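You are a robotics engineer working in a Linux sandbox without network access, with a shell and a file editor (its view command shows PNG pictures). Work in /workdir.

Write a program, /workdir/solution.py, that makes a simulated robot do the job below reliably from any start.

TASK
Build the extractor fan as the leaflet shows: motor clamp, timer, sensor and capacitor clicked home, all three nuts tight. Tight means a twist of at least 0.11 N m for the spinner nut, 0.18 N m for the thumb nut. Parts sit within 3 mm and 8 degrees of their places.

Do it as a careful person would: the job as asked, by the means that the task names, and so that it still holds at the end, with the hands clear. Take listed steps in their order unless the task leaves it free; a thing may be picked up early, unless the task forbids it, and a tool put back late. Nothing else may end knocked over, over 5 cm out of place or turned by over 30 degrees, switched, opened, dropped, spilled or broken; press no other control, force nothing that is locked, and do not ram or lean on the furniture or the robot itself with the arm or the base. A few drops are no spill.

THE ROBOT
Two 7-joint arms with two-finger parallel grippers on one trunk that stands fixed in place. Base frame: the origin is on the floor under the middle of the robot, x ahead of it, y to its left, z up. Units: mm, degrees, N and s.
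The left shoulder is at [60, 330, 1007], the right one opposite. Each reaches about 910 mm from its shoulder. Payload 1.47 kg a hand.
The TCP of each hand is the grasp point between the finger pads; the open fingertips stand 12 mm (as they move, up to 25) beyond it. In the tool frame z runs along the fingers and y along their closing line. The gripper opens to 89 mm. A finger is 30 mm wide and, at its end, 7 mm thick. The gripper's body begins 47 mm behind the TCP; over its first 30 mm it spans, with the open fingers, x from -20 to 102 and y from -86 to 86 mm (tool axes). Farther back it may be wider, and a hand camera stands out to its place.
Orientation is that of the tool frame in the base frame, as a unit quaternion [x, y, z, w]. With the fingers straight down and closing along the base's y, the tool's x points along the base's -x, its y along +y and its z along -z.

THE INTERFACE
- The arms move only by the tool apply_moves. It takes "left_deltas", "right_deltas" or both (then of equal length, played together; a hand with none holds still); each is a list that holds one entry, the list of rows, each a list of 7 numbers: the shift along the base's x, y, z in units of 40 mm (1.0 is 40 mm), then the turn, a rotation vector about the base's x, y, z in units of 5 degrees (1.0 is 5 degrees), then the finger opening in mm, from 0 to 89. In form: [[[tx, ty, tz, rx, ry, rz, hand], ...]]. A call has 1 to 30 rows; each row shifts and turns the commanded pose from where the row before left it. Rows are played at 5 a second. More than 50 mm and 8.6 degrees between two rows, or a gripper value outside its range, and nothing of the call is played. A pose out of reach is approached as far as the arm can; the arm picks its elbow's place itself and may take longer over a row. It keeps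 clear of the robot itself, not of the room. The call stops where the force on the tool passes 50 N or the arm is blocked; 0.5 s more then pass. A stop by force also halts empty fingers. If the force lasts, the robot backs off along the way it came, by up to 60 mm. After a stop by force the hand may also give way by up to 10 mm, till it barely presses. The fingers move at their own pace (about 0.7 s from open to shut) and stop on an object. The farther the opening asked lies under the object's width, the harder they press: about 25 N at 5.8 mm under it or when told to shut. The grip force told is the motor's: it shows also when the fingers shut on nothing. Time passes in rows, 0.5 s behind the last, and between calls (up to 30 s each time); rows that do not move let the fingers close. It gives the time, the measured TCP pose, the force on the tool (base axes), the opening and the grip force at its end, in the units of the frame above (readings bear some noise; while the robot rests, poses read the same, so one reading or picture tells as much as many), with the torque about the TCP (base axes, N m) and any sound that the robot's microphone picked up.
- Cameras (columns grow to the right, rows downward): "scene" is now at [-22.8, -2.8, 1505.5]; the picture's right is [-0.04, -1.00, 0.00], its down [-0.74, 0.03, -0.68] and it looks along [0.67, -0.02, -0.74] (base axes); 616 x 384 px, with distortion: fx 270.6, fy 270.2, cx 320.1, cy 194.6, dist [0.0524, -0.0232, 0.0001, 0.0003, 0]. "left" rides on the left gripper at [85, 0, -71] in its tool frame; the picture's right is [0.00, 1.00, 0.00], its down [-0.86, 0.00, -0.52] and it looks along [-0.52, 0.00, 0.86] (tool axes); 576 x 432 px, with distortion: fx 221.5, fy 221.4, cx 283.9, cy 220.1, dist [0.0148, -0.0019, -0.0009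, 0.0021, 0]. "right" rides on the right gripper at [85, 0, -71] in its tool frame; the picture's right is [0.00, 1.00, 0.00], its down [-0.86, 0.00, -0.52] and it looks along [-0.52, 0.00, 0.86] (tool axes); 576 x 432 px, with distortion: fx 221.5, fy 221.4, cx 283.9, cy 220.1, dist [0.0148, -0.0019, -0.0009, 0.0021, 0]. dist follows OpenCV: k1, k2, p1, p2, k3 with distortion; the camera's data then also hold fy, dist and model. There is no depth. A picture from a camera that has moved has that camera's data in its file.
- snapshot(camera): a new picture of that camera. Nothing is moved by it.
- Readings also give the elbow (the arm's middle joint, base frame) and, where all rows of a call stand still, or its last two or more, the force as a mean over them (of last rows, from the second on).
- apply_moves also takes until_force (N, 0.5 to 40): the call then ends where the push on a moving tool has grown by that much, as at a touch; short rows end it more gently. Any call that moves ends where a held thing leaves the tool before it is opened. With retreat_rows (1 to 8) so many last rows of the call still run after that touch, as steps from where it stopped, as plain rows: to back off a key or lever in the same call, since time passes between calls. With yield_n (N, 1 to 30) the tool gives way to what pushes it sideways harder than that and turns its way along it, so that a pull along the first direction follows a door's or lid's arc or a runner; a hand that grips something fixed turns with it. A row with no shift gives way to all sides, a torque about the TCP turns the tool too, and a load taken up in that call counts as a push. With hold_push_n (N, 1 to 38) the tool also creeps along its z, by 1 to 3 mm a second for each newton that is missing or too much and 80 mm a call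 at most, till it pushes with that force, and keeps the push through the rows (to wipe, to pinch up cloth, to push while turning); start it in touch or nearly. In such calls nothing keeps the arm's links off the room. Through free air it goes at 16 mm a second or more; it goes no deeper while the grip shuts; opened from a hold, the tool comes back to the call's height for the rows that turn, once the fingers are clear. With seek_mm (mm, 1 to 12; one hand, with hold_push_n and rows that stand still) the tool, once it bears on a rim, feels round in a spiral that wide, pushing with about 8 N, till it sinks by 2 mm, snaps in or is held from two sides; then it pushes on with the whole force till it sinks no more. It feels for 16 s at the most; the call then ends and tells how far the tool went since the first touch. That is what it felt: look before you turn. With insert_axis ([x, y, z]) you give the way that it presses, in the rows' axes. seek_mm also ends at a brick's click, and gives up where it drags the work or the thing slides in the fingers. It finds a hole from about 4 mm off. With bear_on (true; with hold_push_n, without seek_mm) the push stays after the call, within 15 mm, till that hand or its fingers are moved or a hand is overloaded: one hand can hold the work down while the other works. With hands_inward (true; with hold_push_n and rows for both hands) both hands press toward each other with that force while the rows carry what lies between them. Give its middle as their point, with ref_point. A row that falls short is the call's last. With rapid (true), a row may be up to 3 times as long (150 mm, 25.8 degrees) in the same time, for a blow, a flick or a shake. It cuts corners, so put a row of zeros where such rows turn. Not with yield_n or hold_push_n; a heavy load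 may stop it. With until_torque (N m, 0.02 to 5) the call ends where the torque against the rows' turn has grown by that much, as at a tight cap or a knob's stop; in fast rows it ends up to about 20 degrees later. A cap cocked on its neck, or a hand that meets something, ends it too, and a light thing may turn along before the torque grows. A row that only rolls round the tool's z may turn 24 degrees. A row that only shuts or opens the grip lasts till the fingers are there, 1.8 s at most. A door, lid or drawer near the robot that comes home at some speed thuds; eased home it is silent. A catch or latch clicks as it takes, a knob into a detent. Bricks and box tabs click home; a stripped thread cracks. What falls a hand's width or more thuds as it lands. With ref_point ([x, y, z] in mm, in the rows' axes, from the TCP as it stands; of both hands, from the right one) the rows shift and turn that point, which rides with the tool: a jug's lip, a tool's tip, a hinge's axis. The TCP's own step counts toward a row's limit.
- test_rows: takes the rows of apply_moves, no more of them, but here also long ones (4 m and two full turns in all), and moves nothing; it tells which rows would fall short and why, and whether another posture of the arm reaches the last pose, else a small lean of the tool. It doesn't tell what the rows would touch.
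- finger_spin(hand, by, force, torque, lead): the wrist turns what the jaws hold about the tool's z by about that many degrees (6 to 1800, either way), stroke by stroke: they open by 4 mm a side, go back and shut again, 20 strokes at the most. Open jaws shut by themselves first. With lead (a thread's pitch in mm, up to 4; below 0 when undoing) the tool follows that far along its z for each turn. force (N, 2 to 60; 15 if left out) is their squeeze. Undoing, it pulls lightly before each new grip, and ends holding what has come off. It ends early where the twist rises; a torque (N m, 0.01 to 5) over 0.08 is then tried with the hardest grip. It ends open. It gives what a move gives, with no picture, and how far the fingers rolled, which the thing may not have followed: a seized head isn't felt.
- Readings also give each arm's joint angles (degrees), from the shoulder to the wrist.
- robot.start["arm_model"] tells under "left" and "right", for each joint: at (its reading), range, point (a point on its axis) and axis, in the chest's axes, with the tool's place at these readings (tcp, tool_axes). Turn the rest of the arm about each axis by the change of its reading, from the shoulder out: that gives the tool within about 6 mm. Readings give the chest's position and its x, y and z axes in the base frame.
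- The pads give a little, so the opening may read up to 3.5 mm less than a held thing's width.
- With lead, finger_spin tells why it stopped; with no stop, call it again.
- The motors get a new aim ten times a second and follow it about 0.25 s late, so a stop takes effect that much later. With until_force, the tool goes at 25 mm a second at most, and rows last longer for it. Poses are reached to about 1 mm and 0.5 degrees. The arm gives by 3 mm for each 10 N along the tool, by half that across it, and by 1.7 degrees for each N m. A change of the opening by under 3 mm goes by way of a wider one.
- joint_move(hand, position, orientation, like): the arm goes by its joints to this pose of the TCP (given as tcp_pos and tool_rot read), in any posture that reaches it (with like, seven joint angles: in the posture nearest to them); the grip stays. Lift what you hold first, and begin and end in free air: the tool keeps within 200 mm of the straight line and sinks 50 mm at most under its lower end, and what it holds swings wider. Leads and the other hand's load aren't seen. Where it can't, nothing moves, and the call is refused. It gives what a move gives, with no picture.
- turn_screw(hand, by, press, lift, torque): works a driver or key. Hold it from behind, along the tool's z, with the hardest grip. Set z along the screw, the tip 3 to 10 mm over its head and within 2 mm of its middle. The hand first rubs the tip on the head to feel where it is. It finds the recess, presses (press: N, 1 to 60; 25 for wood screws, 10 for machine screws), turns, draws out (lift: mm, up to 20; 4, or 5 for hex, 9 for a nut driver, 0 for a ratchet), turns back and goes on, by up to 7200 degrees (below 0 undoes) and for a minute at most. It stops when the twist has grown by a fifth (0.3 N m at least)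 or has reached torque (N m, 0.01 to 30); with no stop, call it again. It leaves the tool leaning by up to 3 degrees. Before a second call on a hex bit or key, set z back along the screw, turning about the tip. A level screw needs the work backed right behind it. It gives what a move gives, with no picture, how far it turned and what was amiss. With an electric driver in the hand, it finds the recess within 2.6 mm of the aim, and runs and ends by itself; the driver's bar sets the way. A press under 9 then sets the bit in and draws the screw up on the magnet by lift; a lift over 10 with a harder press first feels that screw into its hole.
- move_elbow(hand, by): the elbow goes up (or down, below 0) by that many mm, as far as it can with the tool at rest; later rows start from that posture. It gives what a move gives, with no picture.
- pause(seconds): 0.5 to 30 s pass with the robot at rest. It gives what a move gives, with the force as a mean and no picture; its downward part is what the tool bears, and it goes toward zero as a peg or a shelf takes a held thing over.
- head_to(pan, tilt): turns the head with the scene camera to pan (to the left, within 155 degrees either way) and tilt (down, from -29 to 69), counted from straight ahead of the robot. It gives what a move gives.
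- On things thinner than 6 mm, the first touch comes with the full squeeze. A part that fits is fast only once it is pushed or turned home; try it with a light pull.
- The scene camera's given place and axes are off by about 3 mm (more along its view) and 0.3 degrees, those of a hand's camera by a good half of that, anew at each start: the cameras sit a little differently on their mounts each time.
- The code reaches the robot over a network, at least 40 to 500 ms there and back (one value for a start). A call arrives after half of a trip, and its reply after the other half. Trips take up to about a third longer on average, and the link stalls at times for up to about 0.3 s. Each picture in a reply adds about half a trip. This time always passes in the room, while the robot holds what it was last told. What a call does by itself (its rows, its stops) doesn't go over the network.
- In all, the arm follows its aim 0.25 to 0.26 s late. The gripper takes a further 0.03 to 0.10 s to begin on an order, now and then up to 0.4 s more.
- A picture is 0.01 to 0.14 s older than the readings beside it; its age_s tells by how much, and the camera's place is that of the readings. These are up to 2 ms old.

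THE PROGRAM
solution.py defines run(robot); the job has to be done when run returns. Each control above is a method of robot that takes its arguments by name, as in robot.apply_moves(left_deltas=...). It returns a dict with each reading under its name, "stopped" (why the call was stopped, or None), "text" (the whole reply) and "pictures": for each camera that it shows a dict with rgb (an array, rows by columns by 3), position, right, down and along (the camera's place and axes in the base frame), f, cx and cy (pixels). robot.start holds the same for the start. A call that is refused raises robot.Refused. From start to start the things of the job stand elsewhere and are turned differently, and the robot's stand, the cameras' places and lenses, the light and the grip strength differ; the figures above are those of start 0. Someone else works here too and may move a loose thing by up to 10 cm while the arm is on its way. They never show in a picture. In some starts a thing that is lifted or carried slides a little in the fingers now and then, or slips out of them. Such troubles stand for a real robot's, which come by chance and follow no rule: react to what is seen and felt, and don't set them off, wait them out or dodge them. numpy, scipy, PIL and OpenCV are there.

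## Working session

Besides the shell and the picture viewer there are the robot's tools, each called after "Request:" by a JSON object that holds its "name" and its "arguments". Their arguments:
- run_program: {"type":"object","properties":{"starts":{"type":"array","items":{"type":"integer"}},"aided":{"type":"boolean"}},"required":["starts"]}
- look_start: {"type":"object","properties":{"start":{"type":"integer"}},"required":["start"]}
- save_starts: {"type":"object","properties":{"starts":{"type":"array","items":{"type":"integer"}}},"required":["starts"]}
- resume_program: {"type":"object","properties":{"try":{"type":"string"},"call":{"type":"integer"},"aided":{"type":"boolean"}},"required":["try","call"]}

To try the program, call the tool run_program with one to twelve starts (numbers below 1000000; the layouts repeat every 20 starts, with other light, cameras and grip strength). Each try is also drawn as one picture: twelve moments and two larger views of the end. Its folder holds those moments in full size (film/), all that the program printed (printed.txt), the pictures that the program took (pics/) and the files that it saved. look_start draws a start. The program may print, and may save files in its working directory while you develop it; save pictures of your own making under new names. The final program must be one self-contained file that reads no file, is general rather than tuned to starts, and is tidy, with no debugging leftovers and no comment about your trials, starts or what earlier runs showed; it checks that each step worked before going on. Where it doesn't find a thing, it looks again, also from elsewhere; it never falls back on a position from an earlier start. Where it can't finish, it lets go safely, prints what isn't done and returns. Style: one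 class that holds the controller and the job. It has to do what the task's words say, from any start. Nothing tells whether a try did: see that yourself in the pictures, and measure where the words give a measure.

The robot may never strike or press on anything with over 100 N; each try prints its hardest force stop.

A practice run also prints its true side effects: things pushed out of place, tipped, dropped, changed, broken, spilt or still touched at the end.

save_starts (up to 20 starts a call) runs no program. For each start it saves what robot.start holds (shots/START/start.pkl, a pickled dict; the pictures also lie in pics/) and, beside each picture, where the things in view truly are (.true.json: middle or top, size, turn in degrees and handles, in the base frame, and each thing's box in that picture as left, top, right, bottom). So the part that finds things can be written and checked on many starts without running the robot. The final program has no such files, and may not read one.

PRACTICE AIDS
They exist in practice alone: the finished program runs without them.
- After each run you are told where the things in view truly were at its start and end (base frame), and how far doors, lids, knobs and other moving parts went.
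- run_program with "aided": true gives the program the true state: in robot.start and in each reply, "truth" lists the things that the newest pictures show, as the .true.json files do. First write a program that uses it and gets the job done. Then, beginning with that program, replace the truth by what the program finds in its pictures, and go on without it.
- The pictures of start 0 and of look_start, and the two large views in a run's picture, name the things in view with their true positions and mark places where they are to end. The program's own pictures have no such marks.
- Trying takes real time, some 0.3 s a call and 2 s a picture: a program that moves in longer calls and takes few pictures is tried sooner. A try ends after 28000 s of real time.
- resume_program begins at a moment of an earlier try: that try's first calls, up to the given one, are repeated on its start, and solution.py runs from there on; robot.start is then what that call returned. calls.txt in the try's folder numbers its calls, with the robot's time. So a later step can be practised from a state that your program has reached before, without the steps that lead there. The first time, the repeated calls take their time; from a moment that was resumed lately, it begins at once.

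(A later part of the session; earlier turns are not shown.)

```bash
cd /workdir/dev; sed -n 450,625p src/4_builder.py
```

```text
                        or kind.radius > FLAT and (tip or not 0 <= lean <= 40)):
                    continue
                if kind.radius < FLAT:
                    grasp = cornered_grasp(kind, pinch, direction, tip + lean, aside,
                                           [(start, floor), (attitude, lowest(kind.prisms, attitude))])
                    x, _, z = carried(inv(grasp), middle_of(kind))
                    slack = max(abs(x) - 10, z + 6 - fingertip(pinch.width), 0)
                for hand in SHOULDERS if slack < 7 else ():
                    cost = self.strain(hand, start @ grasp, pinch.width + 10, obstacles) + 10 * bool(tip) + slack / 3
                    cost += (180 - tilt(start @ grasp)) / 60 + abs(lean) / 90 + 5 * abs((start @ grasp)[2, 1])
                    ways.append((cost, Plan(name, hand, pinch, grasp, attitude)))
        return [plan for cost, plan in sorted(ways, key=lambda way: way[0])[:30] if np.isfinite(cost)]

    def plan_righting(self, name):
        """A move that stands a fallen part up on the table, or else lays it so that the next one can."""
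        for rise, aside in ((0, 0), (8, 0), (0, 7), (0, -7), (16, 0)):
            for _, hand, pinch, grasp, attitude in self.righting_ways(name, self.loose[name], rise, aside):
                stops = [self.loose[name] @ grasp]
                if not self.can_visit(hand, stops):
                    continue
                for goal in self.resting_places(name, hand, grasp, pinch.width + 10, attitude, stops):
                    if tilt(goal) < 1 or any(tilt(way.goal) < 1 and abs((goal @ way.grasp)[2, 1]) < 0.1
                                             for way in self.righting_ways(name, pose((20, 0, 0)) @ goal)):
                        return Plan(name, hand, pinch, grasp, goal)
        raise RuntimeError(f"no way was found to take up the fallen {name}")

    def in_reach(self, housing):
        """Whether a hand can stand upright over every seat that is still to be worked on."""
        tools = [housing @ tool_pose(np.add(kind.seat, (0, 0, kind.pinches[0].height + 60)), 0)
                 for name, kind in PARTS.items() if name not in self.done]
        return all(min(stretch(hand, tool) for hand in SHOULDERS) < FULL_STRETCH - 8 for tool in tools)

    def in_the_way(self, sweep):
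        return [name for name, frame in self.loose.items() if name in PARTS and min(
            distances(prism, raised(frame, 3)[None, :3, 3])[0] for prism in sweep) < PARTS[name].radius + 8]

    def plan_slide(self):
        """The shortest slide that brings the housing within reach, and the floor that it sweeps."""
        start, least, best = self.loose[HOUSING], np.inf, None
        floor = [Prism(WHITE, box(216, 148), 0, 12)]
        for shift in sorted(product(range(-160, 161, 8), repeat=2), key=norm):
            if norm(shift) >= least:
                break
            goal = pose((*shift, 0)) @ start
            if self.in_reach(pose((*np.multiply(shift, 1 - 6 / max(6, norm(shift))), 0)) @ start) and self.in_reach(goal):
                sweep = [prism for share in np.linspace(0, 1, 5)
                         for prism in placed(floor, pose((*np.multiply(shift, share), 0)) @ start)]
                cost = norm(shift) + 50 * len(self.in_the_way(sweep))
                if cost < least:
                    least, best = cost, (goal, sweep)
        if best is None:
            raise RuntimeError("the housing cannot be brought within reach")
        return best

    # ------------------------------------------------------------ handling

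    def hover(self, hand, place, point, lift=0):
        """Brings `point` in the tool over a place in the housing, measures the housing, and gives the view."""
        for _ in range(4):
            self.survey([HOUSING])
            goal = self.loose[HOUSING] @ place
            self.travel(hand, goal @ inv(point))
            view = self.look(hand)
            self.review([view], HOUSING)
            if HOUSING in self.loose and not self.refine(HOUSING, [view], lift=lift):
                del self.loose[HOUSING]
            if HOUSING in self.loose and norm((self.loose[HOUSING] @ place - goal)[:2, 3]) < 8:
                return view
            if HOUSING in self.loose:
                self.loose[HOUSING] = upright(self.loose[HOUSING], TABLE_HEIGHT)
        raise RuntimeError("the housing could not be measured")

    def find_level(self, hand):
        """Learns from the size at which the housing shows how high a hand's camera truly is."""
        housing = self.loose[HOUSING]
        self.hover(hand, pose(yaw=bearing(hand, housing[:3, 3]) + 180 - heading(housing)), FINGERS_DOWN, 3)
        self.level[hand] = TABLE_HEIGHT - self.loose[HOUSING][2, 3]
        self.loose[HOUSING] = upright(self.loose[HOUSING], TABLE_HEIGHT)

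    def sight(self, plan):
        """Brings a hand over the thing that it is to take, and measures that thing anew."""
        name, hand, kind, before = plan.name, plan.hand, KINDS[plan.name], self.loose[plan.name]
        if hand not in self.level:
            self.find_level(hand)
        self.travel(hand, before @ plan.grasp)
        view = self.look(hand)
        self.review([view], name)
        if name not in self.loose or norm((self.loose[name] - before)[:2, 3]) > 20:
            raise RuntimeError(f"the {name} is not where it was")
        if not self.refine(name, [view]) and name not in self.fallen:
            del self.loose[name]
            raise RuntimeError(f"the {name} could not be measured")
        if name not in self.fallen:
            turn = wrapped(heading(self.loose[name]) - heading(before), kind.period) * (kind.period != ROUND)
            self.loose[name] = pose(self.loose[name][:3, 3], heading(before) + turn)

    def take(self, plan):
        """Closes the fingers on a thing, and measures how it sits in them."""
        name, hand, kind = plan.name, plan.hand, KINDS[plan.name]
        self.sight(plan)
        goal, room = self.loose[name] @ plan.grasp, 10 if name in self.fallen else 18
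        if np.isinf(self.strain(hand, raised(goal, 1), plan.pinch.width + room - 4, self.obstacles(self.loose[name], name))):
            raise RuntimeError(f"the {name} has to be taken another way")
        self.opening[hand] = min(89, round(plan.pinch.width + room))
        top = max(corners(prism)[:, 2].max() for prism in placed(kind.prisms, self.loose[name]))
        clear = top + 12 - carried(goal, hand_surface(round(plan.pinch.width)))[:, 2].min()
        self.move(hand, pose(clear * (np.array([0, 0, 1]) - goal[2, 1] * goal[:3, 1])) @ goal, 25)
        if self.move(hand, goal, 5, until_force=5) and self.tool(hand)[2, 3] > goal[2, 3] + 3:
            raise RuntimeError(f"the fingers met something over the {name}")
        if abs(self.grip(hand, 0) - plan.pinch.width) > 3:
            self.grip(hand, plan.pinch.width + room)
            raise RuntimeError(f"the fingers did not close on the {name}")
        if name in self.fallen:
            del self.loose[name]
            self.held, self.in_hand = plan, inv(plan.grasp)
            return
        view, tool = self.look(hand), self.tool(hand)
        guess, frame = self.loose.pop(name), upright(tool, TABLE_HEIGHT)
        centred = upright(tool @ inv(plan.grasp), TABLE_HEIGHT)
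        guess = pose(frame[:3, 1] * (frame[:3, 1] @ (centred - guess)[:3, 3])) @ guess
        if plan.pinch.directions != ANY:
            guess = pose(guess[:3, 3], heading(centred))
        spin = 3 if plan.pinch.directions == ANY and kind.period != ROUND else 0
        found, _ = self.measure([view], self.model(name), guess, (1.5, 0.15, 0, 0, 0, spin),
                                self.surroundings(guess[:3, 3], 100), pose(guess[:3, 3], heading(tool)), (3, 2, 1.5))
        self.held, self.in_hand = plan, inv(tool) @ found

    def check_hold(self, view):
        """Measures how far the load has slid along the fingers."""
        tool = self.tool(self.held.hand)
        before, others = tool @ self.in_hand, self.surroundings(tool[:3, 3], 200)
        fits = [self.measure([view], KINDS[self.held.name].prisms, raised(before, -slide), (0, 0, 2, 0, 0, 0),
                             others, radii=(3, 2, 1.5)) for slide in (0, 2.5, 5, 7.5, 10, -2.5)]
        found, agreement = max(fits, key=lambda fit: fit[1] - 0.02 * norm((fit[0] - before)[:3, 3]))
        if agreement > 0.3 and norm((found - before)[:3, 3]) > 1.2:
            self.in_hand = inv(tool) @ found

    def let_go(self, hand):
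        """Opens the fingers a little, and tells the pose that the load had."""
        plan, frame = self.held, self.tool(hand) @ self.in_hand
        self.held = self.in_hand = None
        self.grip(hand, plan.pinch.width + 10)
        return frame

    def set_down(self, goal):
        """Stands the load on an empty place of the table."""
        name, hand = self.held.name, self.held.hand
        self.travel(hand, goal @ inv(self.in_hand))
        view = self.look(hand)
        self.review([view])
        self.check_hold(view)
        spot = np.array([[*carried(goal, middle_of(PARTS[name]))[:2], TABLE_HEIGHT + 3]])
        if any(distances(prism, spot)[0] < PARTS[name].radius + 5 for prism in self.surroundings(spot[0], 200)):
            raise RuntimeError(f"the place for the {name} is no longer empty")
        self.move(hand, raised(goal, 25) @ inv(self.in_hand), 25)
        if not self.lower(hand, 45, 3):
            raise RuntimeError(f"the {name} did not meet the table")
        self.loose[name] = self.let_go(hand)
        if abs((self.loose[name] - goal)[2, 3]) > 6:
            self.fallen.add(name)
        if name not in self.fallen:
            self.loose[name] = upright(self.loose[name], TABLE_HEIGHT)
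        self.rise(hand)

    def relay(self, plan):
        self.take(plan)
        self.set_down(plan.goal)

    def retrieve(self, name):
        """Gets a fallen part to stand upright on the table, unless it turns out to sit in its seat."""
        kind = PARTS[name]
        for _ in range(6):
            self.seek(name)
            frame, seat = self.loose[name], self.seat(name)
            seat = raised(seat, np.clip((frame - seat)[2, 3], 0, kind.thread))
            turn = wrapped(heading(frame) - heading(seat), kind.period) * (kind.period != ROUND)
```

```bash
cd /workdir/dev; cat src/1_geometry.py src/2_models.py
```

```text
"""Builds the extractor fan from the parts on the table, in the leaflet's order.

Every thing is modelled by a few prisms. The models are found in the pictures by colour and
shape, measured on their edges, and used to plan grasps that are in reach and clear of the
rest. Poses are 4 x 4 matrices; units are mm, degrees, N and N m.
"""
from collections import namedtuple
from functools import lru_cache
from itertools import islice, product
from types import SimpleNamespace

import cv2
import numpy as np
from numpy.linalg import inv, norm
from scipy.spatial.transform import Rotation


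# ---------------------------------------------------------------- poses and shapes

def pose(position=(0, 0, 0), yaw=0, turn=None):
    """A pose from a position and either a yaw or a rotation vector."""
    matrix = np.eye(4)
    vector = np.array([0, 0, yaw] if turn is None else turn, float)
    matrix[:3, :3] = Rotation.from_rotvec(vector, degrees=True).as_matrix()
    matrix[:3, 3] = position
    return matrix


def carried(frame, points):
    return points @ frame[:3, :3].T + frame[:3, 3]


def raised(frame, height):
    return pose((0, 0, height)) @ frame


def turn_between(start, goal):
    return Rotation.from_matrix(goal[:3, :3] @ start[:3, :3].T).as_rotvec(degrees=True)


def wrapped(angle, period=360):
    return (angle + period / 2) % period - period / 2


def heading(frame):
    """The yaw of a frame, told by its y axis, which for a tool is the closing line."""
    return np.degrees(np.arctan2(-frame[0, 1], frame[1, 1]))


def upright(frame, height):
    """The frame stood level at a height."""
    return pose((*frame[:2, 3], height), heading(frame))


def tilt(frame):
    """How far a frame's z axis leans from straight up."""
    return np.degrees(np.arccos(np.clip(frame[2, 2], -1, 1)))


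def box(length, width, x=0, y=0):
    return np.array([[-1, -1], [1, -1], [1, 1], [-1, 1]]) * [length / 2, width / 2] + [x, y]


def disc(diameter, x=0, y=0):
    return np.array([x, y, diameter / 2])


# A prism from z = low to high in the frame `at`; outline and hole are discs or convex polygons.
Prism = namedtuple("Prism", "colour outline low high hole at", defaults=(None, np.eye(4)))


def placed(prisms, frame):
    return [prism._replace(at=frame @ prism.at) for prism in prisms]


def corners(prism):
    shape = prism.outline if prism.outline.ndim == 2 else box(*[2 * prism.outline[2]] * 2, *prism.outline[:2])
    return carried(prism.at, np.array([(x, y, z) for x, y in shape for z in (prism.low, prism.high)]))


def boxed(prisms):
    """Each prism with the lowest and highest corner of a roomy box round it."""
    return [(prism, corners(prism).min(0) - 25, corners(prism).max(0) + 25) for prism in prisms]


def side_normals(polygon):
    sides = np.diff(polygon, axis=0, append=polygon[:1])
    return sides[:, ::-1] * (1, -1) / np.hypot(*sides.T)[:, None]


def outside(shape, points):
    """How far points lie outside a flat shape (below zero: inside)."""
    if shape.ndim == 1:
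        return np.hypot(points[:, 0] - shape[0], points[:, 1] - shape[1]) - shape[2]
    normals = side_normals(shape)
    return (points[:, :2] @ normals.T - (shape * normals).sum(1)).max(1)


def distances(prism, points):
    local = carried(inv(prism.at), points)
    aside = outside(prism.outline, local)
    if prism.hole is not None:
        aside = np.maximum(aside, -outside(prism.hole, local))
    beyond = np.maximum(local[:, 2] - prism.high, prism.low - local[:, 2])
    return np.hypot(np.maximum(aside, 0), np.maximum(beyond, 0))


def crossing(shape, eye, rays):
    """Where rays enter and leave the endless column over a flat shape."""
    if shape.ndim == 1:
        start = eye[:2] - shape[:2]
        a, b = rays[:, 0] ** 2 + rays[:, 1] ** 2 + 1e-12, rays[:, :2] @ start
        square = b * b - a * (start @ start - shape[2] ** 2)
        root = np.sqrt(np.maximum(square, 0))
        return np.where(square > 0, (-b - root) / a, np.inf), (root - b) / a
    normals = side_normals(shape)
    pace = normals @ rays[:, :2].T + 1e-12
    steps = ((shape - eye[:2]) * normals).sum(1)[:, None] / pace
    return np.where(pace < 0, steps, -np.inf).max(0), np.where(pace > 0, steps, np.inf).min(0)


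def cast(prisms, eye, rays):
    """For each ray: the depth of its first hit, the prism hit (or -1), and if on an end face."""
    depth, index = np.full(len(rays), np.inf), np.full(len(rays), -1)
    on_end = np.zeros(len(rays), bool)
    for number, prism in enumerate(prisms):
        start, ways = (eye - prism.at[:3, 3]) @ prism.at[:3, :3], rays @ prism.at[:3, :3]
        ends = (np.array([[prism.low], [prism.high]]) - start[2]) / (ways[:, 2] + 1e-12)
        enter, leave = crossing(prism.outline, start, ways)
        enter, leave = np.maximum(enter, ends.min(0)), np.minimum(leave, ends.max(0))
        if prism.hole is not None:
            gap_start, gap_end = crossing(prism.hole, start, ways)
            enter = np.where((enter >= gap_start) & (enter < gap_end), gap_end, enter)
        hit = (enter < leave) & (enter > 0) & (enter < depth)
        depth[hit], index[hit], on_end[hit] = enter[hit], number, (enter == ends.min(0))[hit]
    return depth, index, on_end


def along(start, end, spacing):
    """Points spread over a line, each with the line's direction."""
    start, end = np.array(start, float), np.array(end, float)
    count = max(1, int(norm(end - start) / spacing))
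    points = start + (end - start) * (np.arange(count)[:, None] + 0.5) / count
    return np.hstack([points, 0 * points + (end - start) / norm(end - start)])


def contour(prism, eye, spacing):
    """Points on all edges of a prism, and on its silhouette for that eye, with their directions."""
    lines, levels = [], (prism.low, prism.high)
    for shape in (prism.outline, prism.hole):
        if shape is None:
            continue
        if shape.ndim == 2:
            uprights = shape
            for (start, end), z in product(zip(shape, np.roll(shape, -1, 0)), levels):
                lines.append(along((*start, z), (*end, z), spacing))
        else:
            angles = np.linspace(0, 2 * np.pi, max(12, int(2 * np.pi * shape[2] / spacing)), False)
            ring = np.c_[np.cos(angles), np.sin(angles), 0 * angles]
            lines += [np.c_[ring * shape[2] + (*shape[:2], z), np.cross((0, 0, 1), ring)] for z in levels]
            x, y = carried(inv(prism.at), eye)[:2] - shape[:2]
            angles = np.arctan2(y, x) + np.array([1, -1]) * np.arccos(min(1, shape[2] / np.hypot(x, y)))
            uprights = shape[:2] + shape[2] * np.c_[np.cos(angles), np.sin(angles)]
        lines += [along((*foot, prism.low), (*foot, prism.high), spacing) for foot in uprights]
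    lines = np.vstack(lines)
    return np.c_[carried(prism.at, lines[:, :3]), lines[:, 3:] @ prism.at[:3, :3].T]


def lowest(prisms, frame):
    """The height of the lowest point of prisms in a pose."""
    return min(contour(prism, np.full(3, 1e4), 3)[:, 2].min() for prism in placed(prisms, frame))


# ---------------------------------------------------------------- the fan and its parts

TABLE = np.array([78.0, 98, 84])
WHITE, PALE, GREY, BLACK = (150, 148, 142), (115, 115, 115), (82, 84, 84), (40, 41, 41)
IRON, STEEL, BRASS, COPPER = (59, 60, 58), (111, 110, 105), (107, 87, 30), (115, 68, 34)
BLUE, GREEN, ORANGE, BORE = (54, 85, 139), (50, 109, 68), (171, 98, 38), (40, 20, 5)
FAN_X, SOCKET_X, SOCKET_Y, POST = -34, 74, 46, 50.91


def housing_prisms():
    prisms = [Prism(WHITE, box(216, 148), 0, 14, box(210, 142)),
              Prism(WHITE, box(214, 146), 0, 6, disc(100, FAN_X)),
              Prism(WHITE, box(47, 47, FAN_X), 6, 18, box(42, 42, FAN_X)),
              Prism(BLACK, disc(29, SOCKET_X), 6, 18, disc(23, SOCKET_X))]
    prisms += [Prism(WHITE, box(*size, FAN_X), 0, 6) for size in ((104, 8), (8, 104), (56, 56))]
    prisms += [Prism(WHITE, box(5, 10, 58.5), 6, 18, at=pose((FAN_X, 0, 0), yaw)) for yaw in range(0, 360, 90)]
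    for colour, side in ((GREEN, 1), (BLUE, -1)):
        socket, post = (SOCKET_X, side * SOCKET_Y), (FAN_X + side * POST, side * POST)
        prisms += [Prism(colour, box(41, 33, *socket), 6, 18, box(35, 27, *socket)),
                   Prism(WHITE, disc(14, *post), 6, 76), Prism(STEEL, disc(6, *post), 76, 94)]
    return prisms


def impeller_prisms():
    blade = np.array([[12, -5.6], [43.5, -13], [43.5, 13], [12, 5.6]])
    pitch = pose(turn=(19.4, 0, 0))
    return [Prism(ORANGE, disc(30), 0, 21.7), Prism(BORE, disc(6.3), 0.1, 21.8)] + [
        Prism(ORANGE, blade, -1, 1, at=pose((0, 0, 5.5), yaw) @ pitch) for yaw in range(0, 360, 60)]


def grille_prisms():
    prisms = [Prism(WHITE, disc(117), 0, 5.5, disc(100.5)), Prism(WHITE, disc(30), 0, 21),
              Prism(WHITE, box(4, 104), 0, 5)]
    prisms += [Prism(WHITE, box(2 * np.sqrt(52 ** 2 - y * y), 3, 0, y), 0.5, 4.5) for y in range(-40, 41, 10)]
    for ear in (POST, -POST):
        prisms += [Prism(WHITE, disc(24, ear, ear), 0, 5.5, disc(7.8, ear, ear)),
                   Prism(WHITE, box(14, 15.7, np.sign(ear) * 59), 0, 5.5, at=pose(yaw=45))]
    return prisms


# A way to pinch a thing: the closing line's directions in its frame, the width met, the height
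# of the fingertips, the pinched point, and that point's offset along the closing line.
Pinch = namedtuple("Pinch", "directions width height point offset", defaults=((0, 0), 0))
# period: the turn after which the thing looks the same; seat: its place in the housing;
# entry: how far over the seat it has to be lined up; thread: how far over it a nut comes to rest.
Kind = namedtuple("Kind", "prisms radius period pinches seat entry clicks thread torque",
                  defaults=((), None, 0, False, 0, 0))
ROUND = 15  # the period of a round thing
FLAT = 40   # parts of a greater radius land flat, and are too wide to be turned over
ANY, SQUARE = range(0, 360, ROUND), range(0, 360, 90)
MODULE_PINCHES = [Pinch((0, 180), 26, 19), Pinch((90, 270), 34, 19)]
HOUSING, LEAFLET = "fan housing", "leaflet"

PARTS = {
    "motor": Kind([Prism(IRON, box(39.2, 39.2), 0.4, 21.6), Prism(COPPER, disc(24.5), 22, 27.5),
                   Prism(STEEL, disc(5.8), 28, 59.6)],
                  29, 90, [Pinch(SQUARE, 40, 13)], (FAN_X, 0, 6), 12),
    "motor clamp": Kind([Prism(BLACK, box(55, 55), 0, 26, box(49, 49)), Prism(BLACK, box(50, 50), 24, 26, disc(26))],
                        39, 90, [Pinch(SQUARE, 54.5, 8)], (FAN_X, 0, 6), 12, True),
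    "timer": Kind([Prism(GREEN, box(32.8, 24.8), 0.6, 35.4)],
                  22, 180, MODULE_PINCHES, (SOCKET_X, SOCKET_Y, 6), 12, True),
    "sensor": Kind([Prism(BLUE, box(32.8, 24.8), 0.6, 35.4)],
                   22, 180, MODULE_PINCHES, (SOCKET_X, -SOCKET_Y, 6), 12, True),
    "capacitor": Kind([Prism(BLACK, disc(21.8), 0.4, 39.5), Prism(WHITE, disc(18.5), 30, 40)],
                      11, ROUND, [Pinch(ANY, 22, 20)], (SOCKET_X, 0, 6), 12, True),
    "impeller": Kind(impeller_prisms(), 45, 60, [Pinch(ANY, 30, 14)], (FAN_X, 0, 34), 32),
    "spinner nut": Kind([Prism(BLACK, disc(25.8), 0.5, 15.5)],
                        13, ROUND, [Pinch(ANY, 25.5, 3)], (FAN_X, 0, 56), 10, False, 6, 0.15),
    "duct ring": Kind([Prism(GREY, disc(108), 0, 69.8, disc(100.5)), Prism(PALE, disc(108), 69.8, 70, disc(100.5))],
                      54, ROUND, [Pinch(ANY, 5.5, 50, offset=offset) for offset in (50.85, -50.85)],
                      (FAN_X, 0, 6), 12),
    "grille": Kind(grille_prisms(), 84, 180, [Pinch(ANY, 29.7, 7)], (FAN_X, 0, 76), 18),
    **{name: Kind([Prism(BRASS, disc(26), 1, 15.5), Prism(BORE, disc(6), 0.9, 15.6)],
                  13, ROUND, [Pinch(ANY, 26, 3)], (FAN_X + post, post, 81), 13, False, 6, 0.23)
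       for name, post in (("first thumb nut", POST), ("second thumb nut", -POST))},
}
# What tells the ends of a plain part apart: the face's height and way out, and the half length
# of a stripe along its middle that is lighter (1) or darker (-1) than the rest.
MARKS = {"timer": (35.4, 1, 11, 1), "sensor": (35.4, 1, 11, 1), "spinner nut": (0.5, -1, 1.5, -1)}
KINDS = {
    HOUSING: Kind(housing_prisms(), 131, 360,
                  [Pinch(ANY, 14, 48, (FAN_X + post, post)) for post in (POST, -POST)]),
    LEAFLET: Kind([Prism(WHITE, np.array([[-96, 0], [97, 0], [38, 265]]), -210, 210,
                         at=pose(turn=(90, 0, 0)))], 231, 120),
    **PARTS,
}


# ---------------------------------------------------------------- the arms and hands

SHOULDERS = {"left": np.array([60.0, 330, 1007]), "right": np.array([60.0, -330, 1007])}
FINGERS_DOWN = pose(turn=(0, 180, 0))
CAMERA_MOUNT = np.array([[0, -0.8559, -0.5172, 85], [1, 0, 0, 0], [0, -0.5172, 0.8559, -71], [0, 0, 0, 1]])
WRIST_BACK, WRIST_ASIDE, FULL_STRETCH = 247, 76, 640
STEEP = 128  # the tilt under which a tool counts as leaning steeply


def tool_pose(position, yaw, lean=0):
    """Fingers down, closing along y turned by yaw, and leaning towards the camera's side."""
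    return pose(position, yaw) @ pose(turn=(0, lean, 0)) @ FINGERS_DOWN


def fingertip(opening):
    """How far the fingertips stand beyond the TCP."""
    return np.sqrt(55 ** 2 - (opening / 2 - 9) ** 2) - 30


def bearing(hand, position):
    x, y = position[:2] - SHOULDERS[hand][:2]
    return np.degrees(np.arctan2(y, x))


def roll(hand, tool):
    """The tool's yaw against the arm: the last joint is in the middle of its range at 180."""
    return (heading(tool) - bearing(hand, tool[:3, 3])) % 360


def stretch(hand, tool):
    """The distance from the shoulder to the wrist joint."""
    way = SHOULDERS[hand] - carried(tool, np.array([0, 0, -WRIST_BACK]))
    x, y, z = way @ tool[:3, :3]
    return np.hypot(np.hypot(x, y) - WRIST_ASIDE, z)


def finger_blocks(opening):
    """The lowest and highest corners of blocks that enclose the fingers and their links."""
    steps = ((15.5, 0, 7.5, 37, 0), (15.5, 0, 11.5, 45, 17), (22.5, 0, 20, 60, 34), (22.5, 10, 41, 68, 47))
    half, tip = opening / 2, fingertip(opening)
    return [((-x, side * (half + inner), tip - back), (x, side * (half + outer), tip - front))
            for side in (1, -1) for x, inner, outer, back, front in steps]


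BODY_BLOCKS = [((-20, -65, -77), (20, 65, -47)), ((-38, -65, -140), (38, 65, -72)),
               ((20, -32, -110), (105, 32, -47)), ((-55, -55, -300), (55, 55, -140))]


@lru_cache(None)
def hand_surface(opening):
    """Points spread over the hand, in the tool frame."""
    points = []
    for blocks, spacing in ((finger_blocks(opening), 8), (BODY_BLOCKS[:3], 12), (BODY_BLOCKS[3:], 30)):
        for low, high in blocks:
            axes = [np.linspace(a, b, int(abs(b - a) / spacing) + 2) for a, b in zip(low, high)]
            grid = np.array(list(product(*axes)))
            points.append(grid[(np.isclose(grid, low) | np.isclose(grid, high)).any(1)])
    return np.vstack(points)


def pad_edges(opening):
    """The sharp edges of the fingers, as points, directions and ways out of the finger."""
    edges = (((-14.41, 0.05, -5.7), (-14.41, 0.05, -31.7), (0, -1, 0)),
             ((10.4, 0.05, -1.69), (-10.4, 0.05, -1.69), (0, -1, 0)),
             ((15.95, 6.93, -4.85), (15.95, 6.93, -16.85), (0, 1, 0)),
             ((15.95, 3.2, -2.85), (15.95, 5.6, -2.85), (0, 0, 1)),
             ((8.01, 13.84, -21), (8.01, 13.84, -33), (0, 1, 0)))
    lines = []
    for start, end, out in edges:
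        line = along(start, end, min(1.6, norm(np.subtract(end, start)) / 5))
        line[:, :3] += (0, opening / 2, fingertip(opening))
        lines.append(np.c_[line, np.tile(out, (len(line), 1))])
    lines = np.vstack(lines)
    return np.vstack([lines, lines * np.tile((1, -1, 1), 3)])


def middle_of(kind):
    return np.array([0, 0, kind.prisms[0].high / 2])


def turned_over(kind, angle):
    """A part's pose after it is tipped about its middle, in its own frame."""
    return pose(middle_of(kind), turn=(0, angle, 0)) @ pose(-middle_of(kind))


def cornered_grasp(kind, pinch, direction, lean, aside, rests):
    """The tool at or beside a part's middle, drawn back off the floor of each (pose, floor height) of rest."""
    grasp = tool_pose(middle_of(kind), direction, lean) @ pose((aside, 0, 10 - fingertip(pinch.width)))
    points = np.vstack([hand_surface(round(pinch.width + room)) for room in (0, 10)])
    for rest, floor in rests:
        lack = floor + 2 - carried(rest @ grasp, points)[:, 2].min()
        grasp = inv(rest) @ raised(rest @ grasp, max(0, lack))
    return grasp


def grasp_pose(pinch, direction, lean):
    """The tool in the thing's frame; the lowest corner of the fingertips keeps its height."""
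    lift = 8 * np.cos(np.radians(lean)) + 15 * np.sin(np.radians(abs(lean)))
    middle = pose((*pinch.point, pinch.height + lift), direction) @ tool_pose((0, pinch.offset, 0), 0, lean)
    return middle @ pose((0, 0, 8 - fingertip(pinch.width)))
```

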